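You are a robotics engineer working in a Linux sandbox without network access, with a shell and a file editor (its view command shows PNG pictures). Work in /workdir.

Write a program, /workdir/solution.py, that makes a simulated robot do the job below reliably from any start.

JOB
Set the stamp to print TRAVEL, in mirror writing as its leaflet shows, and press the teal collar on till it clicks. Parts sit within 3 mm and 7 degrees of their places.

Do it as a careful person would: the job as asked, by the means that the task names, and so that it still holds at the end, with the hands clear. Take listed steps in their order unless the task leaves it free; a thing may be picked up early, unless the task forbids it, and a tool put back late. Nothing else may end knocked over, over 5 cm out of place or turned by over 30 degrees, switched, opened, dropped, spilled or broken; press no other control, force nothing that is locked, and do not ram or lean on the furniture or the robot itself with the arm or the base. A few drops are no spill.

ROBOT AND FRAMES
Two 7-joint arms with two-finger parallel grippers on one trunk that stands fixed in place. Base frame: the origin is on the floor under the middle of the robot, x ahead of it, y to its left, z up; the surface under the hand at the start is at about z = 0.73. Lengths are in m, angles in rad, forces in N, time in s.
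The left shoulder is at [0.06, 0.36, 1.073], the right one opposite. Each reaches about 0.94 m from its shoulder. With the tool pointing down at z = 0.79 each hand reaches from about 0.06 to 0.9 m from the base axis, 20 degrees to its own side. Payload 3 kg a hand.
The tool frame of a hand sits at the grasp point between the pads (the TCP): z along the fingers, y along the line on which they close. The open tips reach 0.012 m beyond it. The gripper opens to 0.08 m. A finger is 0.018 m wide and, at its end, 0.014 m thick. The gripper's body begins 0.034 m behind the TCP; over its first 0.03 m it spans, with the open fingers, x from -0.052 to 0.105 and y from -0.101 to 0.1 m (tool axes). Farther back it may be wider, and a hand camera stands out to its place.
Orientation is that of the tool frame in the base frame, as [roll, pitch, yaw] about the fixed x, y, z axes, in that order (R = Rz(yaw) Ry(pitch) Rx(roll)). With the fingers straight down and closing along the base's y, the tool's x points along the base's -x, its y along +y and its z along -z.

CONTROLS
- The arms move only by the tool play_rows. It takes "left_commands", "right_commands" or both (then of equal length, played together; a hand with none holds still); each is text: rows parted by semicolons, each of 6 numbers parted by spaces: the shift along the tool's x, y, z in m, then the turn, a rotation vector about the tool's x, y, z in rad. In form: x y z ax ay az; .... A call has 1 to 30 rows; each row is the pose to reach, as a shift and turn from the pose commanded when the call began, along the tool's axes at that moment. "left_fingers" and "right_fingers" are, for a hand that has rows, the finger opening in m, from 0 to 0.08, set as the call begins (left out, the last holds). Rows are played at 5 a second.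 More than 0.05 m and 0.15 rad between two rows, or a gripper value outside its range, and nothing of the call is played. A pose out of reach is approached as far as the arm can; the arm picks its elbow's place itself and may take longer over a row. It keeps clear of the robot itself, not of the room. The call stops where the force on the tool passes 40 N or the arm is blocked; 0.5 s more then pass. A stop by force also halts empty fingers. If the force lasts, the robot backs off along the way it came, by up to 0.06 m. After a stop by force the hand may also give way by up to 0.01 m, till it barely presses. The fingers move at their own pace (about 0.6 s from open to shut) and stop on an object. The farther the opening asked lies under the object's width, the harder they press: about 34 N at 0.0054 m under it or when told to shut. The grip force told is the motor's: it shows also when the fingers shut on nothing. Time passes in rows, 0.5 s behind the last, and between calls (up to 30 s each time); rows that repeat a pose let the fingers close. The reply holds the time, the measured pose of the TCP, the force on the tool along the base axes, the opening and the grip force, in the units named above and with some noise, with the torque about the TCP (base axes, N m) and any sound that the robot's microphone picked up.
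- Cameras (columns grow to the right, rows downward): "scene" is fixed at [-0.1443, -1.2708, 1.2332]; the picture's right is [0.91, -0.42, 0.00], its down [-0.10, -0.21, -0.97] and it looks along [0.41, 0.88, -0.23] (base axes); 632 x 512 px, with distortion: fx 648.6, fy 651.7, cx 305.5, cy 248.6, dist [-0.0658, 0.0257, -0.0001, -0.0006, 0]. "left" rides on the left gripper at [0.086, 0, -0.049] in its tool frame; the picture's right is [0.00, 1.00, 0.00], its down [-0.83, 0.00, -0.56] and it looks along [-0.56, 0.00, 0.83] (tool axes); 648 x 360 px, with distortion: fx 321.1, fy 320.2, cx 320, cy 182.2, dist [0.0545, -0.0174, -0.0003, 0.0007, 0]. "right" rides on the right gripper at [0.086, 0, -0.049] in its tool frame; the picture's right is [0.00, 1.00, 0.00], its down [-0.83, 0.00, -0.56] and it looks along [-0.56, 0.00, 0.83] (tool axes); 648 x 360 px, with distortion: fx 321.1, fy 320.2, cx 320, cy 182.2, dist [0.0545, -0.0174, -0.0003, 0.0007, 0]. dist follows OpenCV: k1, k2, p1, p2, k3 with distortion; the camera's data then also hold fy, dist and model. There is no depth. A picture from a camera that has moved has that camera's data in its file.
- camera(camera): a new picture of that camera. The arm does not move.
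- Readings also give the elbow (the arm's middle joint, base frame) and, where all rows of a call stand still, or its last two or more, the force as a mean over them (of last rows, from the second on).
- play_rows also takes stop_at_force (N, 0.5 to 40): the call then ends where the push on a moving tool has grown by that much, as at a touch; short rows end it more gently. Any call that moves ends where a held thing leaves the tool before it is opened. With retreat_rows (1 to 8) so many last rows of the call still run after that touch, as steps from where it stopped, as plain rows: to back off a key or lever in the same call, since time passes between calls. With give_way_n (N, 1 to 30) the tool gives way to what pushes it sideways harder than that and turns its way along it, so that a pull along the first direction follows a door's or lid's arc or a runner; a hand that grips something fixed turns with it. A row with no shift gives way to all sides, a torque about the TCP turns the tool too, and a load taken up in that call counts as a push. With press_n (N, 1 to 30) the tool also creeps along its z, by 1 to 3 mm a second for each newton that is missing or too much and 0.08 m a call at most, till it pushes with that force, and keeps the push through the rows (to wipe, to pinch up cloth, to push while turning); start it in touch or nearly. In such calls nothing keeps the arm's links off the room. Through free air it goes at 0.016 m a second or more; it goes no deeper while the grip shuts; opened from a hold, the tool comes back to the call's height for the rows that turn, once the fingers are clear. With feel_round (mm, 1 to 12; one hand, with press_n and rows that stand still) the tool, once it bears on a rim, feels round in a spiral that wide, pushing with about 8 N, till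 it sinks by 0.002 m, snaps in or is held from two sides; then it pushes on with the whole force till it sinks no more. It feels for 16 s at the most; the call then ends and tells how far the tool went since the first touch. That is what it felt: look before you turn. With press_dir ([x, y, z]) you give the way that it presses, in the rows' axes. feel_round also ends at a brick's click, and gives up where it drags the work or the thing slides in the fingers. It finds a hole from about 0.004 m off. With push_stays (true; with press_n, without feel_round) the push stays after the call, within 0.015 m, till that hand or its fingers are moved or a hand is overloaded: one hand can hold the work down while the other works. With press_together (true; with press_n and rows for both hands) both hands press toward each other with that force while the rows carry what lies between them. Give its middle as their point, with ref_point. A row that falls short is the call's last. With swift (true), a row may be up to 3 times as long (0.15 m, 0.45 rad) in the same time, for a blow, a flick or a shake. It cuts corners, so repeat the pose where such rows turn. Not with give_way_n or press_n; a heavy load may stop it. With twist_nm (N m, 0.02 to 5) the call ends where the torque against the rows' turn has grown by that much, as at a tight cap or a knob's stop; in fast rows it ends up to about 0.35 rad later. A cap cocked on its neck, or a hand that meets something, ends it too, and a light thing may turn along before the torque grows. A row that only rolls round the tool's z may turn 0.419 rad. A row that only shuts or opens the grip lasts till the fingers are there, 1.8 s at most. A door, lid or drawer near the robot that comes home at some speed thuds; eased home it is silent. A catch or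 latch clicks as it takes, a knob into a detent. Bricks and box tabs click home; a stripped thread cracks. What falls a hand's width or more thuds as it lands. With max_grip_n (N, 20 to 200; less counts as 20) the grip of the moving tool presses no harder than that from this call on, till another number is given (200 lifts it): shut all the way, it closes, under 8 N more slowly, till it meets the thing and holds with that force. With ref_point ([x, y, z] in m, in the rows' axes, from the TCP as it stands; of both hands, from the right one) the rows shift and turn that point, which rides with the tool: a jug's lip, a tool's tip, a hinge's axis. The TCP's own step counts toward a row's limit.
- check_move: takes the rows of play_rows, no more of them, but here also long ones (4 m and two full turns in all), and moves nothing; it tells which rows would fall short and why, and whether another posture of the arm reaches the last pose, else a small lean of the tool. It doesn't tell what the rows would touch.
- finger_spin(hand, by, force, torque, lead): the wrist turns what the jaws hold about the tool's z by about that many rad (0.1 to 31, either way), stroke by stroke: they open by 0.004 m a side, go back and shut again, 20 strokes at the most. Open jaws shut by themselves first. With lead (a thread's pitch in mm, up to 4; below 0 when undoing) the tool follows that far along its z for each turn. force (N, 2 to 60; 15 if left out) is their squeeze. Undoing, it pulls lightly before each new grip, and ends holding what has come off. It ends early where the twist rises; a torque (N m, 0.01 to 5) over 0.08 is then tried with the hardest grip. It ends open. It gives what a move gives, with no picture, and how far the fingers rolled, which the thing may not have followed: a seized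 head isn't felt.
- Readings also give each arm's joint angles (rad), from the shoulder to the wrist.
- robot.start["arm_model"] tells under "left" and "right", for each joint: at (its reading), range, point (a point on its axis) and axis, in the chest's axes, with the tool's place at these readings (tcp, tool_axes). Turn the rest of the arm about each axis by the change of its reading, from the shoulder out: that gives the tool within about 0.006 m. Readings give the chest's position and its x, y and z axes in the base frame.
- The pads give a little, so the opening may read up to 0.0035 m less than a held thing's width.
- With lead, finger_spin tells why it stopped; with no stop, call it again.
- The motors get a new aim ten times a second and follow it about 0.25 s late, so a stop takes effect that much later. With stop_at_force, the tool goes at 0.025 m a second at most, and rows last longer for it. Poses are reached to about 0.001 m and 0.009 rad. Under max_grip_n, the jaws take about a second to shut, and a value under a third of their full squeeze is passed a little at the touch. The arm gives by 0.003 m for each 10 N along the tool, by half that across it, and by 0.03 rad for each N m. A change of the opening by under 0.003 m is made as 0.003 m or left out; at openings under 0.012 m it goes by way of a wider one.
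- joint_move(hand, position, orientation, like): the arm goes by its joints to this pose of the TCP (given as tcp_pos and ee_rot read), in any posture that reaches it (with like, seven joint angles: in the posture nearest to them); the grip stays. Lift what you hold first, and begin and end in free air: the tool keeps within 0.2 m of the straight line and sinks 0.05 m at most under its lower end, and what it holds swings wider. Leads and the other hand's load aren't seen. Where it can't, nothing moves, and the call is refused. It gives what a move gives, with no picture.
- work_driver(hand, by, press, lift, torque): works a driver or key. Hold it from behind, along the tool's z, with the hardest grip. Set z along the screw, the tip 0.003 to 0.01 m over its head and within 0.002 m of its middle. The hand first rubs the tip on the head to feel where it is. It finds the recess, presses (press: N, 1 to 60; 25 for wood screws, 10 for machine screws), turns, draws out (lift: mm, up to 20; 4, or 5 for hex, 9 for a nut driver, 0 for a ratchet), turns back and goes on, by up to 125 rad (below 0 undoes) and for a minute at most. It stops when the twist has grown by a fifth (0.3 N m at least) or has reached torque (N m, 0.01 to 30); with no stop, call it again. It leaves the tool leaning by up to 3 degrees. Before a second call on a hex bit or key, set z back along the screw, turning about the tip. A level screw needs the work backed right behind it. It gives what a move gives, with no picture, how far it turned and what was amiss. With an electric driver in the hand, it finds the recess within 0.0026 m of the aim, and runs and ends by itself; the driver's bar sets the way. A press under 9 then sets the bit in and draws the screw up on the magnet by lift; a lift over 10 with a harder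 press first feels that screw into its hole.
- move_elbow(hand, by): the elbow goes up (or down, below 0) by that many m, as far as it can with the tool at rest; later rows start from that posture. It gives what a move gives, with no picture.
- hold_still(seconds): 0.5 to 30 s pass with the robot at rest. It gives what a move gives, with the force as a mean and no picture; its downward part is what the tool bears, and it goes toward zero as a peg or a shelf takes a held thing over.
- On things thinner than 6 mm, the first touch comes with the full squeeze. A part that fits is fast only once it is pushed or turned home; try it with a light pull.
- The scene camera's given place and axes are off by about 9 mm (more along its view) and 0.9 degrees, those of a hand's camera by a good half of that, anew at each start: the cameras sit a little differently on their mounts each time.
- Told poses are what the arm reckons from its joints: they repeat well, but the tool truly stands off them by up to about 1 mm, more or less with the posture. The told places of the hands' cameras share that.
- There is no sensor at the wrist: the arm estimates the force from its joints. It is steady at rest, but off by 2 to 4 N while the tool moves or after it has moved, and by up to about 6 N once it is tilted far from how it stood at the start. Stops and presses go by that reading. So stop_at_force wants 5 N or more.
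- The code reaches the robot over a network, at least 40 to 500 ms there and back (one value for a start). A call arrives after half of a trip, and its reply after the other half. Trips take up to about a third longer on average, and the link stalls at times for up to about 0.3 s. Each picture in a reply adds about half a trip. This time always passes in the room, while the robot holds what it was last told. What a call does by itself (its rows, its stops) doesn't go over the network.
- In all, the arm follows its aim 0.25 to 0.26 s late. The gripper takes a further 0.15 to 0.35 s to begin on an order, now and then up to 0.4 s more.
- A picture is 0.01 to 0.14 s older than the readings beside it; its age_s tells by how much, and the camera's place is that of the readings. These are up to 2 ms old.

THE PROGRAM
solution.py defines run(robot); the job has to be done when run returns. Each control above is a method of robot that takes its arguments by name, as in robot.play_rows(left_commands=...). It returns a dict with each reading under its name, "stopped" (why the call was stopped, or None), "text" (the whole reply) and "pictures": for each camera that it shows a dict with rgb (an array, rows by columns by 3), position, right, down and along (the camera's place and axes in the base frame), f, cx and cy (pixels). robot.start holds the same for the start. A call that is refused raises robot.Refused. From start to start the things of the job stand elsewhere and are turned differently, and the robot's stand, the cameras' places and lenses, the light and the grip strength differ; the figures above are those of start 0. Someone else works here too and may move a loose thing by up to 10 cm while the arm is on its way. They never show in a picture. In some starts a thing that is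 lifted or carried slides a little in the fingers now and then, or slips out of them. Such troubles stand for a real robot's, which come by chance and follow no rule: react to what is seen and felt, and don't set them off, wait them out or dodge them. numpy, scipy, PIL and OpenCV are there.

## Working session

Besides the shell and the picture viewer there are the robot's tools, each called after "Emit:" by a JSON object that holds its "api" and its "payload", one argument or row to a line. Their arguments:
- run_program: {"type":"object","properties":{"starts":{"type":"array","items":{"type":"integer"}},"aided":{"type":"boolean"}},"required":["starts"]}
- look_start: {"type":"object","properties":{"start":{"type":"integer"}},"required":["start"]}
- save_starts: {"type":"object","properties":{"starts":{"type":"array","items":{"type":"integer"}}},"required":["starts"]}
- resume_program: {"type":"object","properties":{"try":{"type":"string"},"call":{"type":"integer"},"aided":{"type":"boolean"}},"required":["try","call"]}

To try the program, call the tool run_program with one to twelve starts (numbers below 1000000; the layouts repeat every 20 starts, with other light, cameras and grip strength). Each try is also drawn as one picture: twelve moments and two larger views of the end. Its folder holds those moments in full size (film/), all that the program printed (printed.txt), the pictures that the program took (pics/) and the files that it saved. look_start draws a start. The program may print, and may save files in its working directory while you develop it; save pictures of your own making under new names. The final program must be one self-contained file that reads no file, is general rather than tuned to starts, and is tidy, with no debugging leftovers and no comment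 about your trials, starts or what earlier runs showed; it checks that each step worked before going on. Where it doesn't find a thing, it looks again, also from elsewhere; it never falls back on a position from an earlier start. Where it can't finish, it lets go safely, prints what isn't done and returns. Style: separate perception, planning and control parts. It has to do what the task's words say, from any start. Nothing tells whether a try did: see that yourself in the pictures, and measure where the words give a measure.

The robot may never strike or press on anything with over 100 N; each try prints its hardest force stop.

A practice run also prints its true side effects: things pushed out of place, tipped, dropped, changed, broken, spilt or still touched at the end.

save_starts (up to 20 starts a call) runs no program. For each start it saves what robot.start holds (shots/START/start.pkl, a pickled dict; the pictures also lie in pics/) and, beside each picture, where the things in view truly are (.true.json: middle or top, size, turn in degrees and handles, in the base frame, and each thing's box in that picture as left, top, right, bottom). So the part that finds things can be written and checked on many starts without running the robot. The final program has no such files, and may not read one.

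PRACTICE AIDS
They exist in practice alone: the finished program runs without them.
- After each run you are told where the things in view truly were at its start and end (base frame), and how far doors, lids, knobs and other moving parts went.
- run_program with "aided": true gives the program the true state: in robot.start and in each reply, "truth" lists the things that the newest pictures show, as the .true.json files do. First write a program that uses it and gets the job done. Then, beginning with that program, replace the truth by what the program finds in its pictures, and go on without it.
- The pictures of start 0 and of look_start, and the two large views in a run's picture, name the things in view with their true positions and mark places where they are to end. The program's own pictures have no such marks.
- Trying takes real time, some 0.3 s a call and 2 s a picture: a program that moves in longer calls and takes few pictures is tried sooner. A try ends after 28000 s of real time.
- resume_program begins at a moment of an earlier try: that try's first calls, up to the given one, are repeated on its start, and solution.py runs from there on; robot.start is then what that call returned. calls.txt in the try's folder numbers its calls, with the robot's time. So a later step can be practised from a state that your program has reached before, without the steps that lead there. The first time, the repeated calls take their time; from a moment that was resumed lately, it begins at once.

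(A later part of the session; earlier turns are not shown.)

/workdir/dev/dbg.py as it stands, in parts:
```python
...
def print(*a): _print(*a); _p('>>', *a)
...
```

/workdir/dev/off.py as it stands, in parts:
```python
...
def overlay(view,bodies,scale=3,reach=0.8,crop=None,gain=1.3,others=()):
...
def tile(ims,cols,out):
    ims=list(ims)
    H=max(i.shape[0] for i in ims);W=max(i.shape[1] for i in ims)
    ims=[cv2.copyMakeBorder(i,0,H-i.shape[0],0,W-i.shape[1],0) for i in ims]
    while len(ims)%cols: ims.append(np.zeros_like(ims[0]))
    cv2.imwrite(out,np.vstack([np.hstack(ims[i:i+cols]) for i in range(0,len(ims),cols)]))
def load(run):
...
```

```bash
cd /workdir && cat src/h_job.py; cat dev/dbg.py dev/off.py; cat build.py
```

```text
# ======================================================================
# Control: the job
# ======================================================================

# Poses (x, y, z, heading in degrees) of the left tool; those of the right one are their mirror images.
PARKED, READY = (0.42, 0.5, 1.08, -90), (0.46, -0.02, 0.93, 0)
SURVEY = ((0.48, 0.10, 1.06, 0), (0.46, 0.30, 0.96, 0), (0.44, 0.16, 0.95, 60),
          (0.40, 0.06, 0.95, 0), (0.44, 0.25, 0.95, -80), (0.46, 0.16, 0.95, -150))
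SECOND_SURVEY = ((0.54, 0.20, 1.06, -10), (0.54, 0.40, 1.03, 0), (0.46, 0.34, 1.02, 60),
                 (0.34, 0.10, 1.00, 0), (0.50, 0.42, 1.02, -90), (0.50, 0.34, 1.00, -180))

ATTEMPTS = 12
NUDGES = ((0, 0), (0, 0.7), (0, -0.7), (0.7, 0), (-0.7, 0), (0.6, 1.2), (-0.6, -1.2), (-0.6, 1.2), (0.6, -1.2))


class Job:
    def __init__(self, robot):
        self.arms = [Arm(robot, "left"), Arm(robot, "right")]
        self.scene = Scene()
        self.planner = Planner(self.scene, [arm.reach for arm in self.arms])
        self.surveys = 0

    # ---- Moving about

    @staticmethod
    def mirrored(arm, x, y, z, heading):
        return tool_pose(x, y * arm.reach.side, z, heading * DEG * arm.reach.side)

    def travel(self, target, opening=None):
        arm = self.arm
        load = arm.held.outline if arm.held else None
        way = self.planner.route(arm.reach, arm.aim, target, round(max(opening or 0, arm.opening), 2), load)
        if way is None:
            raise Setback("no way leads past the leaflet")
        arm.follow(way, opening)

    def swing(self, place):
        """Leave the table for one of the poses above it."""
        self.travel(self.mirrored(self.arm, *READY), 0.08)
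        self.arm.swing_to(self.mirrored(self.arm, *place))

    def use(self, reach):
        """Work with that arm from now on, with the other one out of the way."""
        if reach is not self.arm.reach:
            self.swing(PARKED)
            self.arm, = (arm for arm in self.arms if arm.reach is reach)
            self.arm.swing_to(self.mirrored(self.arm, *READY))
        elif self.arm.swung:
            self.swing(READY)

    # ---- Looking

    def look(self):
        view = self.arm.look()
        self.scene.note(view, self.arm.carried)
        return view

    def survey(self):
        """Look over the whole table with both hands, from other places each time."""
        views = []
        for arm in sorted(self.arms, key=lambda arm: arm is not self.arm):
            self.use(arm.reach)
            for place in SURVEY + (SECOND_SURVEY if self.surveys else ()):
                target = self.mirrored(arm, *place)
                if self.planner.can_be(arm.reach, target, 0.08):
                    self.travel(target, 0.08)
                    views.append(arm.look())
        self.surveys += 1
        self.scene.take_survey(views, align=self.scene.table is None)

    def look_round(self, body):
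        """Look for a thing that is not where it was, from above that place; True if it is found."""
        views = []
        for target in self.planner.views_round(self.arm.reach, body, (0.19,), 0.05):
            self.travel(target, None if self.arm.held else 0.08)
            views.append(self.look())
        if body.name in BLOCKS:
            return self.scene.loose(body.name) is not None
        return self.scene.search(body.name, views, self.arm.carried) is not None

    def confirm(self, body, view):
        """The body as a close view shows it. If it has moved, it is sought and the step begins anew."""
        found = self.scene.measure(body, view, self.arm.carried)
        if found is None:
            self.scene.forget(body)
            self.look_round(body)
            raise Setback("the %s was not where it had been" % body.name)
        return found

    def calibrate(self):
        """Refine the camera's place on the hand by looking at the holder from all sides."""
        arm, scene, views = self.arm, self.scene, []
        for target in self.planner.views_round(arm.reach, scene.holder, (0.08, 0.12), 0.015):
            self.travel(target, 0.08)
            views.append(self.look())
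            self.confirm(scene.holder, views[-1])
        holder, before = scene.holder.moved(levelled(scene.holder.pose, TABLE_Z)), arm.eye.correction
        agreement = sum(fit([holder, *scene.seated_parts()], views, scene.things(without=holder),
                            reaches=(3, 2, 1, 0.6, 0.6), eye=arm.eye), Agreement())
        checks = [scene.measure(holder, view) for view in views]
        if agreement.share < 0.55 or any(check is None or apart(check.pose, holder.pose) > MM for check in checks):
            arm.eye.correction = before
            raise Setback("the views of the holder disagree")
        arm.calibrated = True

    # ---- Taking and putting down

    def take(self, body, grasp):
        """Grip a loose thing, after a close look at what and where it is."""
        arm = self.arm
        self.travel(raised(body.pose @ grasp.tool, HOVER), grasp.opening)
        view = self.look()
        if body.name in BLOCKS:
            seen = self.scene.loose(body.name)
            if seen is None:
                self.look_round(body)
            if seen is None or apart(seen.pose, body.pose) > 6 * MM or angle_between(seen.pose, body.pose) > 0.2:
                raise Setback("the %s does not stand as it seemed to" % body.name)
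            body = seen
        body = self.confirm(body, view)
        target = body.pose @ grasp.tool
        arm.move(raised(target, 0.035))
        if not arm.lower_to(target[2, 3], 4 * MM):
            raise Setback("the fingers met something on the way to the %s" % body.name)
        arm.settle(target, 0.6 * MM, 0.012)
        if not arm.shut(body, grasp):
            arm.release(grasp.opening)
            raise Setback("the fingers did not find the %s" % body.name)
        self.scene.forget(body)

    def put_down(self, place):
        """Carry the held thing to a pose on the table and let it go there."""
        arm = self.arm
        target = place @ inverse(arm.held.pose)
        self.travel(raised(target, max(0.03, TRAVEL_Z - target[2, 3])))
        if arm.lower_to(target[2, 3] + 0.008, 5 * MM):
            arm.lower_to(target[2, 3] - 0.003, 1.2 * MM, force=5.0)
        self.let_go(place)

    def let_go(self, place):
        arm, body = self.arm, self.arm.held
        arm.release(arm.grasp.opening)
        arm.rise(arm.aim[2, 3] + HOVER)
        view = self.look()
        if not (self.scene.loose(body.name) if body.name in BLOCKS else self.scene.search(body.name, [view])):
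            self.look_round(body.moved(place))

    def shift(self, body):
        """Bring a thing to where the hand has room for it."""
        plan = self.planner.shifting(body, self.arm.reach)
        if plan is None:
            self.survey()
            raise Setback("the hand has no room at the %s" % body.name)
        reach, grasp, place = plan
        self.use(reach)
        self.take(body, grasp)
        if body.name in BLOCKS:
            self.put_down(place)
        else:
            self.arm.play(reach.sweep(self.arm.aim, raised(place @ grasp.tool, 0.5 * MM), 0.005), stop_at_force=20)
            self.let_go(place)

    def recover(self):
        """Get the hand empty and clear after a setback."""
        arm = self.arm
        if arm.still_holds:
            arm.rise()
            body = arm.carried
            resting = body.moved(levelled(body.pose, TABLE_Z))
            place = self.planner.better_place(arm.reach, resting, arm.grasp, self.scene.things(), sliding=False)
            if place is not None:
                self.put_down(place)
        elif arm.held:
            lost = arm.carried
            arm.release(0.08)
            arm.rise()
            self.look_round(lost)
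        arm.rise()

    # ---- Setting the parts

    def line_up(self, name):
        """Bring the held part over the holder and see exactly how both lie."""
        arm, scene = self.arm, self.scene
        for _ in range(3):
            if not self.planner.can_seat(arm.reach, name, arm.grasp, scene.holder):
                raise Setback("the hand has no room at the holder")
            self.travel(self.planner.staging(arm.reach, name, arm.grasp, scene.holder))
            view = self.look()
            if scene.measure(scene.holder, view, arm.carried):
                break
            self.look_round(scene.holder)
        else:
            raise Setback("the holder is not to be seen")
        seen = measure_held(arm.carried, view, scene.things())
        if seen is None:
            raise Setback("the %s has slid in the fingers" % name)
        slide = to_twist(inverse(arm.carried.pose) @ seen.pose)
        if name == "collar":
            arm.held = arm.held.moved(inverse(arm.pose) @ seen.pose)
        elif np.linalg.norm(slide[[0, 2]]) > 2.5 * MM or abs(slide[4]) > 0.05:
            raise Setback("the %s has slid in the fingers" % name)

    def tool_for(self, x, y, z):
        """The tool's pose that holds the part at a place (mm) in the holder's frame."""
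        return self.scene.holder.pose @ pose(np.multiply((x, y, z), MM)) @ inverse(self.arm.held.pose)

    def part_height(self):
        return (inverse(self.scene.holder.pose) @ self.arm.carried.pose)[2, 3] / MM

    def enter(self, x, start, end, attempts):
        """Lower the held part from one height to another (mm) at x; where it meets a rim, try a little to the side."""
        arm = self.arm
        for along, across in NUDGES[:attempts]:
            arm.settle(self.tool_for(x + along, across, start))
            arm.lower_to(self.tool_for(x, 0, end)[2, 3], 1.2 * MM)
            if not arm.still_holds:
                break
            if self.part_height() < (start + 2 * end) / 3:
                return
            arm.move(raised(arm.aim, (start - self.part_height()) * MM), 0.004)
        raise Setback("the %s does not go in" % arm.held.name)

    def seat_block(self, letter):
        """Lower the held block beside its neighbour, and push it up to that one."""
        arm, last = self.arm, letter == WORD[-1]
        x = SLOT_X[letter] - (0 if last else 2.5)
        clear = POCKET_FLOOR + BLOCK_HEIGHT + 3
        arm.move(self.tool_for(x, 0, clear + 6))
        arm.move(self.tool_for(x, 0, clear), 0.004)
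        self.enter(x, clear, HOLDER_SIZE[2] + 2, attempts=5)
        self.enter(x, HOLDER_SIZE[2] + 2, POCKET_FLOOR + 0.5, attempts=len(NUDGES))
        if not last:
            along = self.scene.holder.pose[:3, 0]
            arm.feel(along * (along @ (self.tool_for(SLOT_X[letter] + 0.5, 0, 0) - arm.pose)[:3, 3]), MM, force=6.0)
        arm.release(0.03)

    def seat_collar(self):
        """Lower the held collar over the blocks and onto the pins, and press it till it clicks."""
        arm = self.arm
        clear = POCKET_FLOOR + BLOCK_HEIGHT + 2
        arm.move(self.tool_for(0.7, 0, clear + 12))
        arm.move(self.tool_for(0.7, 0, clear), 0.004)
        self.enter(0.7, clear, PIN_TOP + 1.5, attempts=len(NUDGES))
        arm.clicked = False
        self.enter(0, PIN_TOP + 1.5, HOLDER_SIZE[2] + 2.5, attempts=len(NUDGES))
        self.press(24.0)
        arm.release(0.058)
        if not arm.clicked:
            self.press_with_tips()

    def press_with_tips(self):
        """Press on the collar's two bars, with a fingertip on each side of the blocks."""
        arm = self.arm
        arm.rise()
        top = self.scene.holder.pose @ SEATS["collar"] @ pose((0, 0, COLLAR_SIZE[2] * MM + FINGERTIP))
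        target = tool_pose(*top[:3, 3], heading_of(arm.aim))
        arm.follow(arm.reach.sweep(arm.aim, raised(target, 0.025)), 0.028)
        arm.lower_to(target[2, 3], 1.5 * MM)
        self.press(34.0)

    def press(self, limit):
        """Push down till the collar has clicked, or with that force at most, and ease off again."""
        arm = self.arm
        for _ in range(30):
            if arm.clicked or arm.force[2] > limit or not arm.play([raised(arm.aim, -MM)]):
                break
        if arm.clicked:
            arm.play([raised(arm.aim, -MM)])
        arm.play([raised(arm.aim, max(0.0, arm.pose[2, 3] - arm.aim[2, 3]))])

    def set_part(self, name):
        """One go at getting a part into the holder; it may only get the part or the holder to a better place."""
        scene = self.scene
        part = scene.loose(name)
        if part is None or scene.holder is None or scene.leaflet is None:
            self.survey()
            return
        if not self.planner.workable(scene.holder):
            self.shift(scene.holder)
            return
        plan = self.planner.setting(part, self.arm.reach)
        if plan is None:
            self.shift(part)
            return
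        self.use(plan[0])
        if not self.arm.calibrated:
            self.calibrate()
            return
        self.take(part, plan[1])
        self.line_up(name)
        if name == "collar":
            self.seat_collar()
        else:
            self.seat_block(name)
        scene.seated.append(name)
        self.arm.rise()
        self.inspect(name)

    def inspect(self, name):
        scene = self.scene
        self.travel(raised(self.planner.staging(self.arm.reach, WORD[0], self.arm.grasp, scene.holder), 0.02))
        view = self.look()
        scene.measure(scene.holder, view)
        scene.check_seated([view])

    def assemble(self):
        right = self.arms[1]
        right.move(self.mirrored(right, *PARKED))
        for name in SEATS:
            for _ in range(ATTEMPTS):
                try:
                    self.set_part(name)
                except Setback as setback:
                    print("Again, as %s." % setback)
                    self.recover()
                if name in self.scene.seated:
                    break
            else:
                raise Setback("the %s could not be set" % name)


def run(robot):
    job = Job(robot)
    try:
        job.assemble()
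        print("The stamp is set to %s and its collar has clicked." % WORD)
    except (Setback, robot.Refused) as trouble:
        missing = ", ".join(name for name in SEATS if name not in job.scene.seated)
        print("Not done: %s (%s)." % (missing, trouble))
    job.swing(PARKED)
import pickle as _pk, traceback as _tb, time as _tm
np.set_printoptions(precision=2, suppress=True, linewidth=220)
_LOG, _TR, _OUT, _J = [], {}, [], []
def _p(*a): _OUT.append(' '.join(str(x) for x in a))
_print = print
def print(*a): _print(*a); _p('>>', *a)
class _Spy:
    def __init__(s, robot): s._r = robot; s.start = robot.start; s.Refused = robot.Refused; s.n = 0; s.t = 0
    def __getattr__(s, name):
        f = getattr(s._r, name)
        def call(**kw):
            r = f(**kw); s.n += 1; s.t = r.get('time_s', s.t)
            arm = _J[0].arm
            for t in r.get('truth') or []:
                k = t['name']; c = np.array(t['centre']); v = (t['centre'], t['yaw'], t['tilt'])
                if 'hub' in k: continue
                short = k[7].upper() if k.startswith('letter') else k.split()[-1]
                if arm.held and arm.held.name == short:
                    T = arm.pose if name == 'camera' else pose(r[arm.hand + '_tcp_pos'], Rotation.from_euler('xyz', r[arm.hand + '_ee_rot']).as_matrix())
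                    rel = carry(inverse(T), c) * 1000; old = _TR.get('rel')
                    if old is None or old[0] is not arm.grasp or np.abs(rel - old[1]).max() > 1.6 or abs(t['tilt'] - old[2]) > 2:
                        _p('     #%d t %.0f in hand' % (s.n, s.t), short, rel.round(1), 'tilt', t['tilt']); _TR['rel'] = (arm.grasp, rel, t['tilt'])
                    _TR[k] = None
                elif k not in _TR: _TR[k] = v
                elif _TR[k] is None or np.abs(c - _TR[k][0]).max() > 0.0015 or abs(wrap(v[1] - _TR[k][1], 360)) > 2 or abs(v[2] - _TR[k][2]) > 2:
                    _p('     #%d t %.0f truth' % (s.n, s.t), short, v); _TR[k] = v
            if name != 'camera' and max(abs(r[h + '_joint angles'][2]) for h in ('left', 'right')) > 2.0: _p('     q3', [r[h + '_joint angles'][2] for h in ('left', 'right')], r['left_elbow'], r['right_elbow'])
            if name == 'joint_move' and np.abs(np.array(r[kw['hand'] + '_joint angles']) - kw['like']).max() > 0.2: _p('   joint move', np.array(r[kw['hand'] + '_joint angles']), np.array(kw['like']))
            if name == 'camera':
                a = [a for a in _J[0].arms if a.hand == kw['camera']][0]; p = dict(r['pictures'][a.hand])
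                _LOG.append((a.hand, p, a.pose, round(a.opening, 3), r.get('truth'), s.n, a.eye.correction, a.held and (a.held.name, a.held.pose), _J[0].scene.holder and _J[0].scene.holder.pose))
                _TR['pic'] = '#%d p%d' % (s.n, len(_LOG) - 1)
            else:
                extra = [l for l in r['text'].split('\n') if not l.startswith(('left', 'right', 'chest', 'time_s', 'stops so', 'stopped in'))]
                if r['stopped'] or extra or _TR.get('loud'):
                    h = 'left' if 'left_commands' in kw else 'right'
                    _p('   #%d t %.0f' % (s.n, s.t), 'z %.1f' % (r[h + '_tcp_pos'][2] * 1000 - 730), 'F', r[h + '_ft_force'], 'w', r[h + '_grip_width'], (r['stopped'] or '')[:75], extra or '')
            return r
        return call
def _wrap(cls, name, after=None, before=None):
    f = getattr(cls, name)
    def g(s, *a, **k):
        if before: _p(before(s, *a, **k))
        r = f(s, *a, **k)
        if after: _p(after(s, r, *a, **k))
        return r
    setattr(cls, name, g)
_xy = lambda P: '(%.4f %.4f %.1f yaw %.1f)' % (P[0, 3], P[1, 3], P[2, 3] * 1000 - 730, yaw_of(P) / DEG)
_wrap(Job, 'set_part', before=lambda s, n: '== %s #%d t %.0f' % (n, s.arm.robot.n, s.arm.robot.t))
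_wrap(Job, 'take', before=lambda s, b, g: ' take %s %s %s heading %.0f cost %.1f' % (s.arm.hand, b.name, _xy(b.pose), heading_of(g.tool) / DEG, g.cost), after=lambda s, r, b, g: '  width %.4f' % s.arm.opening)
_wrap(Job, 'put_down', before=lambda s, p: ' put down ' + _xy(p))
_wrap(Job, 'calibrate', before=lambda s: ' calibrate ' + s.arm.hand, after=lambda s, r: '  eye %s' % (to_twist(s.arm.eye.correction) * 1000))
_wrap(Job, 'survey', after=lambda s, r: ' survey ' + ' '.join(b.name + _xy(b.pose) for b in s.scene.things()))
_wrap(Job, 'look_round', before=lambda s, b: ' look round ' + b.name)
_wrap(Job, 'enter', after=lambda s, r, *a, **k: '  entered %s' % (to_twist(inverse(s.scene.holder.pose) @ s.arm.carried.pose) * 1000))
_wrap(Job, 'press', before=lambda s, l: _TR.update(loud=1) or '  press', after=lambda s, r, l: _TR.update(loud=0) or '  pressed clicked %s' % s.arm.clicked)
_fit = fit
def fit(bodies, views, *a, **k):
    before = [b.pose for b in bodies]; r = _fit(bodies, views, *a, **k)
    if len(views) == 1 or k.get('eye'):
        _p('    fit', _TR.get('pic'), 'm %.2f' % sum(r, Agreement()).merit, ' | '.join('%s %.2f %.2f n%d %s' % (b.name, q.share, q.ends, q.count, (to_twist(inverse(p) @ b.pose) * 1000).round(1)) if b is bodies[0] else '%s %.2f' % (b.name, q.letter) for b, q, p in zip(bodies, r, before)))
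    return r
_init = Job.__init__
def _ji(s, robot): _J.append(s); _init(s, robot)
Job.__init__ = _ji
_run = run
def run(robot):
    t0 = _tm.process_time()
    try: _run(_Spy(robot))
    except Exception: print(_tb.format_exc())
    _p('cpu %.0f' % (_tm.process_time() - t0))
    for e in _LOG: e[1]['rgb'] = cv2.imencode('.png', e[1]['rgb'])[1]
    _pk.dump(_LOG, open('log.pkl', 'wb')); open('trace.txt', 'w').write('\n'.join(_OUT) + '\n')
import sys,pickle,json,glob,os,time
sys.path.insert(0,'/workdir')
import build
open('/workdir/tmp/lib.py','w').write(build.source())
sys.path.insert(0,'/workdir/tmp')
from lib import *
import lib
np.set_printoptions(precision=2,suppress=True,linewidth=200)
def nominal(hand):
    a=np.array([-0.562,0,0.827]);a/=np.linalg.norm(a);r=np.array([0,1.,0])
    return pose({'left':(0.0863,-0.0004,-0.0489),'right':(0.0848,-0.0024,-0.0493)}[hand],np.c_[r,np.cross(a,r),a])
def truth_bodies(truth):
    B={}
    for t in truth:
        n=t['name'];c=t['centre'];P=upright(c[0],c[1],t['foot_top_z'][0],t['yaw']*DEG)
        if n=='type holder':B['holder']=Body('holder',HOLDER,P)
        elif n=='locking collar':B['collar']=Body('collar',COLLAR,P)
        elif n.startswith('letter'):l=n[7].upper();B[l]=Body(l,BLOCKS[l],P)
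    return B
def overlay(view,bodies,scale=3,reach=0.8,crop=None,gain=1.3,others=()):
    im=cv2.resize(np.clip(view.colours[:,:,::-1]*gain,0,255).astype('u1'),None,fx=scale,fy=scale,interpolation=cv2.INTER_CUBIC)
    for b in bodies:
        m=Matches(view,b,[o for o in [*bodies,*others] if o is not b],reach*MM)
        if not len(m.weights):continue
        px=view.project(carry(b.pose,m.local));ms=m.misses()
        for p,w,e in zip(px,m.weights,ms):
            q=tuple(np.round(((p+.5)*scale-.5)).astype(int))
            cv2.circle(im,q,1,(0,255,0) if w>.3 and abs(e)<1 else (255,0,255),-1)
    if crop is not None:
        c=view.project(np.array(crop[0]))*scale;x0=int(np.clip(c[0]-crop[1]/2,0,im.shape[1]-crop[1]));y0=int(np.clip(c[1]-crop[2]/2,0,im.shape[0]-crop[2]))
        im=im[y0:y0+crop[2],x0:x0+crop[1]]
    return im[::-1,::-1].copy()
def tile(ims,cols,out):
    ims=list(ims)
    H=max(i.shape[0] for i in ims);W=max(i.shape[1] for i in ims)
    ims=[cv2.copyMakeBorder(i,0,H-i.shape[0],0,W-i.shape[1],0) for i in ims]
    while len(ims)%cols: ims.append(np.zeros_like(ims[0]))
    cv2.imwrite(out,np.vstack([np.hstack(ims[i:i+cols]) for i in range(0,len(ims),cols)]))
def load(run):
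    L=pickle.load(open(run+'/log.pkl','rb'))
    for e in L:
        if e[1]['rgb'].ndim<3: e[1]['rgb']=cv2.imdecode(e[1]['rgb'],1)
    eyes={'left':Eye(),'right':Eye()}
    V=[View(e[1],eyes[e[0]],e[2],e[3]) for e in L]
    B={};leaf=None
    for e in L:
        B.update(truth_bodies(e[4] or []))
        for t in e[4] or []:
            if t['name']=='stamp leaflet':
                a=t['yaw']*DEG+math.pi/2;leaf=upright(t['centre'][0],t['centre'][1],TABLE_Z,a)@pose((-.1015,0,0))
    return V,B,leaf,eyes,L
RUNS=sorted(glob.glob('/workdir/runs/00[67]_*'))
def layout(s):
    th=[t for c in ('scene','left','right') for t in json.load(open(f'/workdir/shots/{s}/pics/000_{c}.true.json'))['things']]
    B=truth_bodies(th);lf=None
    for t in th:
        if t['name']=='stamp leaflet':
            P=upright(t['centre'][0],t['centre'][1],TABLE_Z,t['yaw']*DEG+math.pi/2)@pose((-.1015,0,0));lf=Leaflet(*P[:2,3],yaw_of(P))
    if lf is None and s==13:
        P=upright(.799,.205,TABLE_Z,10*DEG)@pose((-.1015,0,0));lf=Leaflet(*P[:2,3],yaw_of(P))
    return B,lf
import sys,glob
def source(parts=None):
    out=''
    for f in sorted(glob.glob('/workdir/src/[a-z]_*.py')):
        if parts and f.split('/')[-1][0] not in parts: continue
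        out+=open(f).read()
    return out.replace('#GLYPHS\n',open('/workdir/src/glyphs.py').read())
if __name__=='__main__':
    s=source()
    for f in sys.argv[1:]: s+='\n\n'+open(f).read()
    open('/workdir/solution.py','w').write(s)
    compile(s,'solution.py','exec')
```

```bash
cd /workdir && cat tmp/ed.py tmp/ev.sh; ls runs | tail -30; python3 -c "
import pickle
s=pickle.load(open('shots/0/start.pkl','rb'))
for h in ('left','right'):
    m=s['arm_model'][h]
    print(h,[(j['range']) for j in m['joints']] if 'joints' in m else m)
"; grep -h "look round" runs/01[1-4]*/trace.txt | sort | uniq -c; sed -n 1,60p runs/014_start124/trace.txt | cut -c1-200
```

```text
def sub(f,a,b):
    f='/workdir/src/'+f if '/' not in f else f
    s=open(f).read(); assert s.count(a)==1,(f,a,s.count(a)); open(f,'w').write(s.replace(a,b))
def between(f,a,b,new):
    f='/workdir/src/'+f if '/' not in f else f
    s=open(f).read(); assert s.count(a)==1,(f,a,s.count(a)); i=s.index(a); j=len(s) if b is None else s.index(b,i+len(a)); open(f,'w').write(s[:i]+new+s[j:])
#!/bin/bash
# events of a run
for d in /workdir/runs/$1*; do echo "##### $(basename $d) $(tail -1 $d/trace.txt)"; python3 - $d <<'P'
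import sys,re
L=open(sys.argv[1]+'/trace.txt').read().split('\n');last=None
for i,l in enumerate(L):
    show=l.startswith('>>') or 'heard' in l or 'look round' in l or 'q3' in l or 'leant' in l or 'joint move' in l
    if ' in hand ' in l:
        show|=last is not None; last=l
    if l.startswith((' take','==')): last=None
    if ' truth ' in l and not any(k in ' '.join(L[max(0,i-3):i]) for k in ('entered','pressed','stopped in row')): show=True
    if 'stopped in row' in l and not re.search(r'z (2[234]|3[56])\.',l): show=True
    if l.startswith(' survey') and i>3: l=' survey';show=True
    if show: print(l[:170])
P
done
007_start102
007_start103
007_start105
007_start107
007_start108
007_start109
007_start110
007_start112
007_start113
007_start116
007_start117
007_start119
008_start115
009_start135
010_start135
011_start135
012_start120
012_start122
012_start134
012_start138
013_start120
013_start134
014_start121
014_start122
014_start123
014_start124
014_start125
014_start126
014_start127
014_start128
left {'at': [-0.45291, -0.49131, 0.01326, 2.78101, 0.00803, 0.8512, -0.44646], 'range': [[-2.86234, 2.86234], [-1.72788, 1.72788], [-2.86234, 2.86234], [0.10472, 3.03687], [-2.86234, 2.86234], [-0.57596, 3.12414], [-3.64774, 2.07694]], 'point': [[0.06, 0.36, 0.0], [0.06, 0.36, 0.0], [-0.074, 0.2948, 0.2786], [-0.0082, 0.3256, 0.3175], [0.3018, 0.4733, 0.1267], [0.3018, 0.4733, 0.1267], [0.3812, 0.5113, 0.0198]], 'axis': [[0.0, 0.0, -1.0], [-0.4375, 0.8992, 0.0], [0.4242, 0.2064, -0.8817], [-0.427, 0.9042, 0.0063], [-0.6787, -0.325, 0.6586], [-0.4318, 0.902, 0.0002], [-0.0005, -0.0004, 1.0]], 'slides': [False, False, False, False, False, False, False], 'tcp': [0.3812, 0.5114, -0.0802], 'tool_axes': [[-1.0, 0.0001, -0.0004], [0.0001, 1.0, 0.0004], [0.0005, 0.0004, -1.0]]}
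right {'at': [0.77318, -0.01868, 0.08814, 2.13977, 0.00838, 1.02049, 0.86045], 'range': [[-2.86234, 2.86234], [-1.72788, 1.72788], [-2.86234, 2.86234], [0.10472, 3.03687], [-2.86234, 2.86234], [-0.57596, 3.12414], [-3.64774, 2.07694]], 'point': [[0.06, -0.36, 0.0], [0.06, -0.36, 0.0], [0.0558, -0.3641, 0.3159], [0.1095, -0.3015, 0.3175], [0.351, -0.0207, 0.187], [0.351, -0.0207, 0.187], [0.4082, 0.0462, 0.08]], 'axis': [[0.0, 0.0, 1.0], [-0.6984, 0.7157, 0.0], [-0.0134, -0.0131, 0.9998], [-0.7586, 0.6515, -0.0016], [0.556, 0.646, -0.523], [-0.7558, 0.6548, 0.0054], [-0.0042, 0.0034, -1.0]], 'slides': [False, False, False, False, False, False, False], 'tcp': [0.4078, 0.0466, -0.02], 'tool_axes': [[-1.0, 0.0035, 0.0042], [0.0036, 1.0, 0.0034], [-0.0042, 0.0034, -1.0]]}
      5  look round T
      1  look round holder
== T #1 t 4
 survey A(0.5941 -0.0335 0.0 yaw -85.0) R(0.4397 0.0979 0.0 yaw 70.0) S(0.5020 0.3147 0.0 yaw -85.0) T(0.3496 0.0285 0.0 yaw -55.0) E(0.5715 0.2986 0.0 yaw 50.0) V(0.5838 0.0919 0.0 yaw 130.0) O(0.551
== T #29 t 64
 calibrate left
    fit #36 p12 m 0.64 holder 0.80 0.80 n464 [-0.4 -0.2 -1.   0.3 -1.8 -1.6]
    fit #38 p13 m 0.67 holder 0.91 0.74 n474 [ 0.7  0.2 -0.7  2.4 -0.4  1. ]
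    fit #40 p14 m 0.65 holder 0.83 0.78 n457 [-0.5  0.3 -0.3  0.6  0.9  1.4]
    fit #42 p15 m 0.64 holder 0.78 0.81 n456 [ 0.2 -0.1 -0.5 -0.3  0.2 -3. ]
    fit #42 p15 m 0.70 holder 0.85 0.82 n1850 [ 0.2  0.  -0.1  2.7 -0.9  0.4]
    fit #42 p15 m 0.67 holder 0.84 0.80 n464 [-0.3 -0.1 -0.3  0.   0.2  0.3]
    fit #42 p15 m 0.86 holder 0.95 0.91 n474 [ 0.   0.  -0.1  2.1 -0.4  1.1]
    fit #42 p15 m 0.87 holder 0.88 0.98 n457 [ 0.2 -0.   0.1  0.6  1.1 -0.3]
    fit #42 p15 m 0.72 holder 0.81 0.89 n456 [ 0.1 -0.2 -0.   0.3 -0.1 -1.3]
  eye [ 1.9  -3.8  -2.49 13.92 10.07 -2.67]
== T #42 t 133
 take left T (0.3492 0.0282 0.0 yaw -55.0) heading -0 cost 0.0
    fit #44 p16 m 0.78 T 0.91 0.86 n183 [ -0.2  -0.3   0.   -0.3  -0.  -14. ]
  width 0.0212
     #48 t 149 in hand T [ 2.3 35.  60.9] tilt 179
   #48 t 149 z 75.0 F [-1.3, -0.5, 0.2] w 0.0 stopped in row 15 (left hand): the held thing left the tool; the commanded  
>> Again, as the T slipped out of the fingers.
     #49 t 150 truth T ([0.484, 0.208, 0.744], 1.0, 179)
 look round T
== T #58 t 174
 survey A(0.5940 -0.0339 0.0 yaw -85.0) R(0.4399 0.0976 0.0 yaw 70.0) S(0.5022 0.3151 0.0 yaw -85.0) E(0.5722 0.2990 0.0 yaw 50.0) V(0.5847 0.0916 0.0 yaw 130.0) O(0.5517 -0.2399 0.0 yaw -95.0) L(0.46
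== T #112 t 294
 survey R(0.4401 0.0975 0.0 yaw 70.0) S(0.5021 0.3152 0.0 yaw -85.0) A(0.5940 -0.0339 0.0 yaw -80.0) E(0.5720 0.2989 0.0 yaw 50.0) V(0.5850 0.0915 0.0 yaw 130.0) O(0.5518 -0.2400 0.0 yaw -90.0) L(0.46
== T #169 t 452
 survey R(0.4400 0.0973 0.0 yaw 70.0) S(0.5021 0.3150 0.0 yaw -85.0) A(0.5948 -0.0340 0.0 yaw -85.0) E(0.5721 0.2987 0.0 yaw 50.0) V(0.5849 0.0915 0.0 yaw 130.0) O(0.5519 -0.2399 0.0 yaw -90.0) L(0.46
>> Again, as the hand has no room at the T.
== T #226 t 611
 calibrate right
    fit #231 p93 m 0.55 holder 0.72 0.76 n466 [-0.4  1.1 -0.5  0.3  0.5  0.7]
    fit #233 p94 m 0.56 holder 0.80 0.71 n474 [ 0.1  0.2 -0.8 -0.   0.2 -1.4]
    fit #235 p95 m 0.66 holder 0.75 0.88 n449 [-0.3  0.2 -1.  -0.1 -1.5  2.3]
    fit #237 p96 m 0.67 holder 0.82 0.82 n457 [ 0.7 -0.5 -0.7  1.8 -0.7 -5.1]
    fit #237 p96 m 0.71 holder 0.79 0.90 n1847 [-0.6  0.2 -0.2  1.5 -1.   4.1]
    fit #237 p96 m 0.79 holder 0.82 0.96 n466 [-0.3  0.   0.1  0.7  0.4  1.3]
    fit #237 p96 m 0.71 holder 0.82 0.86 n474 [-0.   0.  -0.2  0.6  0.3 -0.2]
    fit #237 p96 m 0.68 holder 0.77 0.88 n448 [ 0.2  0.1 -0.2 -0.3  0.8  2.5]
    fit #237 p96 m 0.80 holder 0.88 0.90 n457 [ 0.  -0.4 -0.5  1.6 -0.9 -3.8]
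  eye [  3.76   2.55 -11.23  -2.57  11.99   3.27]
== T #237 t 670
 take right T (0.4143 -0.6155 0.0 yaw 180.0) heading 180 cost 0.0
 look round T
>> Again, as the T does not stand as it seemed to.
== T #248 t 701
 survey R(0.4402 0.0973 0.0 yaw 70.0) S(0.5024 0.3150 0.0 yaw -85.0) A(0.5943 -0.0335 0.0 yaw -80.0) E(0.5724 0.2987 0.0 yaw 50.0) V(0.5851 0.0913 0.0 yaw 130.0) O(0.5517 -0.2394 0.0 yaw 85.0) L(0.466
== T #303 t 825
 survey R(0.4398 0.0974 0.0 yaw 70.0) S(0.5021 0.3150 0.0 yaw -85.0) A(0.5953 -0.0327 0.0 yaw -80.0) E(0.5721 0.2987 0.0 yaw 50.0) V(0.5847 0.0914 0.0 yaw 130.0) O(0.5521 -0.2395 0.0 yaw 85.0) L(0.466
== T #360 t 984
 survey R(0.4399 0.0975 0.0 yaw 70.0) S(0.5020 0.3152 0.0 yaw -85.0) A(0.5953 -0.0329 0.0 yaw -80.0) E(0.5718 0.2989 0.0 yaw 50.0) V(0.5847 0.0916 0.0 yaw 130.0) O(0.5526 -0.2393 0.0 yaw 85.0) L(0.465
== T #417 t 1142
 survey R(0.4400 0.0975 0.0 yaw 70.0) S(0.5022 0.3149 0.0 yaw -85.0) A(0.5951 -0.0327 0.0 yaw -85.0) E(0.5722 0.2987 0.0 yaw 50.0) V(0.5848 0.0914 0.0 yaw 130.0) O(0.5523 -0.2393 0.0 yaw -95.0) L(0.46
>> Not done: T, R, A, V, E, L, collar (the T could not be set).
cpu 313
```

```bash
cd /workdir && grep -B6 -A6 "look round holder" runs/01[1-4]*/trace.txt | cut -c1-190; grep -h "fit #" runs/014_start12[1235678]/trace.txt | grep "|" | grep -v holder | cut -c1-170 | head -50; cat > tmp/v1.py <<'E'
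import sys; sys.path.insert(0,'/workdir/dev')
from off import *
V,B,leaf,eyes,L=load('/workdir/runs/014_start124')
ims=[]
for i in range(17,21):
    v=V[i]; v.eye.correction=L[i][6]
    ims.append(overlay(v,[],scale=4,crop=((0.484,0.208,0.744),480,400)))
tile(ims,4,'/workdir/tmp/a.png')
E
python3 tmp/v1.py
```

```text
runs/012_start138/trace.txt- survey V(0.4460 -0.2666 0.0 yaw -125.0) E(0.5065 0.1644 0.0 yaw -85.0) T(0.3733 0.2100 0.0 yaw 160.0) L(0.3838 0.1387 0.0 yaw -50.0) R(0.4538 -0.1208 0.0 yaw -40
runs/012_start138/trace.txt-== T #28 t 54
runs/012_start138/trace.txt- take right holder (0.5093 0.0327 0.0 yaw 97.2) heading -90 cost 1.0
runs/012_start138/trace.txt-     #30 t 86 truth holder ([0.505, 0.034, 0.743], 97.0, 0)
runs/012_start138/trace.txt-     #31 t 86 truth holder ([0.476, 0.044, 0.743], 99.0, 0)
runs/012_start138/trace.txt-    fit #31 p12 m 0.03 holder 0.22 0.14 n455 [ 0.1 -0.3 -0.1 -0.1  0.5  9.9]
runs/012_start138/trace.txt: look round holder
runs/012_start138/trace.txt-     #32 t 91 truth holder ([0.45, 0.053, 0.743], 101.0, 0)
runs/012_start138/trace.txt->> Again, as the holder was not where it had been.
runs/012_start138/trace.txt-== T #39 t 103
runs/012_start138/trace.txt-   joint move [-0.36 -0.5  -0.01  2.55  0.    1.1  -1.94] [-0.37 -0.51  0.    2.55  0.    1.09 -1.94]
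runs/012_start138/trace.txt- calibrate right
runs/012_start138/trace.txt-     q3 [-0.014, 1.66] [-0.0162, 0.3331, 1.3899] [0.0411, -0.183, 1.347]
    fit #90 p25 m 0.68 T 0.60 1.00 n88 [-0.8 -0.2  0.2  0.1 -0.3 -0.8] | R 0.96
    fit #122 p28 m 0.76 T 0.97 1.00 n126 [-0.1  0.2  0.  -0.2  0.   0.9] | R 1.00 | A 0.98
    fit #148 p31 m 0.82 T 0.94 1.00 n128 [-0.1  0.  -0.  -0.2  0.   0.2] | R 1.00 | A 1.00 | V 1.00
    fit #169 p34 m 0.79 T 0.90 0.96 n128 [-0.   0.   0.  -0.1  0.   0.7] | R 1.00 | A 0.98 | V 1.00 | E 1.00
    fit #188 p37 m 0.74 T 0.92 0.96 n128 [-0.   0.1  0.1 -0.2  0.   0.6] | R 1.00 | A 1.00 | V 1.00 | E 1.00 | L 0.85
    fit #218 p40 m 0.99 T 0.97 0.98 n109 [-0.1  0.1 -0.  -0.1  0.   2. ] | R 1.00 | A 1.00 | V 1.00 | E 1.00 | L 1.00 | collar 0.00
    fit #95 p23 m 0.21 T 0.67 1.00 n87 [-0.5  0.4  0.1 -0.2 -0.2  2.3] | R 0.29
    fit #145 p31 m 0.76 T 0.71 1.00 n86 [-0.6  0.4  0.2 -0.1 -0.3  1.9] | R 0.95 | A 0.95
    fit #165 p34 m 0.74 T 0.67 1.00 n84 [-0.4  0.4  0.1 -0.2 -0.2  0.8] | R 0.95 | A 0.93 | V 0.91
    fit #197 p37 m 0.74 T 0.67 1.00 n85 [-0.5  0.3  0.1 -0.3 -0.2  1. ] | R 0.96 | A 0.97 | V 0.93 | E 0.99
    fit #221 p40 m 0.79 T 0.67 1.00 n99 [-0.3  0.4  0.1 -0.3 -0.2  0.6] | R 0.99 | A 0.97 | V 0.95 | E 0.99 | L 0.96
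    fit #259 p43 m 0.95 T 0.99 1.00 n79 [-0.6  0.6  0.2 -0.2 -0.3  2.1] | R 0.97 | A 0.98 | V 0.95 | E 0.96 | L 0.97 | collar 0.00
    fit #111 p25 m 0.64 T 0.92 0.98 n145 [ 0.2  0.3  0.1 -0.   0.1  1.8] | R 1.00
    fit #133 p28 m 0.77 T 0.76 0.89 n91 [-0.2  0.6  0.1 -0.3 -0.2  1.5] | R 0.99 | A 1.00
    fit #161 p35 m 0.78 T 0.79 0.95 n104 [-0.1  0.8  0.1 -0.3 -0.2  0.2] | R 0.97 | A 0.97 | V 0.93
    fit #177 p38 m 0.75 T 0.75 0.86 n102 [-0.1  0.7  0.1 -0.2 -0.2  1. ] | R 0.96 | A 1.00 | V 0.91 | E 0.99
    fit #197 p41 m 0.76 T 0.93 1.00 n135 [-0.5  0.4 -0.2 -0.4 -0.1  0.4] | R 1.00 | A 0.98 | V 0.95 | E 0.99 | L 1.00
    fit #243 p45 m 0.90 T 0.82 0.65 n117 [-0.7  0.3 -0.3 -0.2 -0.2  0.5] | R 0.98 | A 0.98 | V 0.97 | E 1.00 | L 1.00 | collar 0.00
    fit #90 p23 m 0.79 T 0.66 1.00 n88 [-0.6 -0.   0.1 -0.1 -0.3 -0.8] | R 0.94
    fit #114 p26 m 0.68 T 0.60 0.87 n88 [-0.7  0.1  0.1 -0.  -0.3  1.6] | R 0.93 | A 0.97
    fit #133 p29 m 0.73 T 0.64 1.00 n88 [-0.7  0.   0.2 -0.1 -0.3  1. ] | R 0.97 | A 0.91 | V 0.89
    fit #160 p32 m 0.75 T 0.66 1.00 n86 [-0.5  0.   0.1 -0.  -0.2  0.8] | R 0.96 | A 0.96 | V 0.95 | E 0.99
    fit #182 p35 m 0.80 T 0.69 1.00 n86 [-0.5  0.   0.1 -0.  -0.2  0.8] | R 0.97 | A 0.97 | V 0.95 | E 1.00 | L 0.97
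    fit #213 p38 m 0.98 T 0.99 1.00 n77 [-0.4  0.   0.1  0.1 -0.2  0.4] | R 0.97 | A 1.00 | V 0.95 | E 0.99 | L 0.97 | collar 0.00
    fit #79 p21 m 0.49 T 0.90 0.98 n147 [-0.   0.2 -0.  -0.2  0.1  0.6] | R 1.00
    fit #117 p30 m 0.80 T 0.67 1.00 n88 [-0.6  0.6  0.1 -0.3 -0.2  0.1] | R 0.99 | A 0.96
    fit #138 p33 m 0.68 T 0.64 1.00 n88 [-0.5  0.5  0.1 -0.3 -0.2 -0.1] | R 0.97 | A 0.96 | V 0.91
    fit #164 p36 m 0.63 T 0.61 0.97 n92 [-0.1  0.5  0.1 -0.2 -0.2 -0.1] | R 0.91 | A 0.98 | V 0.91 | E 0.99
    fit #188 p39 m 0.65 T 0.96 1.00 n142 [-0.4  0.1 -0.2  0.  -0.1 -0.3] | R 1.00 | A 1.00 | V 0.96 | E 1.00 | L 0.77
    fit #226 p42 m 0.92 T 0.90 0.91 n109 [-0.3  0.1 -0.1 -0.1 -0.1  1.2] | R 0.96 | A 0.98 | V 0.93 | E 1.00 | L 1.00 | collar 0.00
    fit #85 p21 m 0.70 T 0.63 1.00 n84 [-0.4 -0.3  0.1  0.1 -0.2 -1.1] | R 0.97
    fit #107 p24 m 0.71 T 0.62 1.00 n84 [-0.4 -0.4  0.1  0.2 -0.2 -0. ] | R 0.94 | A 1.00
    fit #128 p27 m 0.59 T 0.61 0.84 n89 [-0.2 -0.4  0.   0.2 -0.2 -0.2] | R 0.97 | A 0.96 | V 0.96
    fit #148 p30 m 0.75 T 0.85 0.96 n137 [-0.  -0.1  0.1 -0.   0.1  0.4] | R 1.00 | A 0.98 | V 0.96 | E 1.00
    fit #172 p33 m 0.77 T 0.58 1.00 n89 [-0.1 -0.4  0.   0.1 -0.1  0.3] | R 1.00 | A 1.00 | V 1.00 | E 1.00 | L 1.00
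    fit #202 p36 m 0.98 T 0.97 1.00 n99 [-0.4  0.   0.3 -0.  -0.2  0.1] | R 1.00 | A 0.98 | V 0.93 | E 1.00 | L 0.96 | collar 0.00
    fit #91 p23 m 0.67 T 0.63 1.00 n87 [-0.6 -0.   0.1 -0.2 -0.3 -0.1] | R 0.93
    fit #128 p26 m 0.69 T 0.63 1.00 n87 [-0.5  0.   0.1 -0.2 -0.2 -0.7] | R 0.87 | A 0.95
    fit #152 p29 m 0.61 T 0.65 1.00 n86 [-0.5  0.1  0.1  0.  -0.2  1.2] | R 0.91 | A 0.95 | V 0.89
    fit #178 p32 m 0.57 T 0.66 1.00 n87 [-0.6  0.1  0.1 -0.1 -0.3  1.1] | R 0.91 | A 0.95 | V 0.84 | E 0.77
    fit #211 p37 m 0.61 T 0.60 1.00 n85 [-0.7  0.1  0.1 -0.1 -0.3 -0. ] | R 0.97 | A 0.56 | V 0.89 | E 0.92 | L 0.69
    fit #262 p43 m 0.92 T 0.93 0.97 n99 [-0.4 -0.2  0.2  0.1 -0.2  0.7] | R 0.93 | A 0.93 | V 0.89 | E 0.94 | L 0.97 | collar 0.00
```

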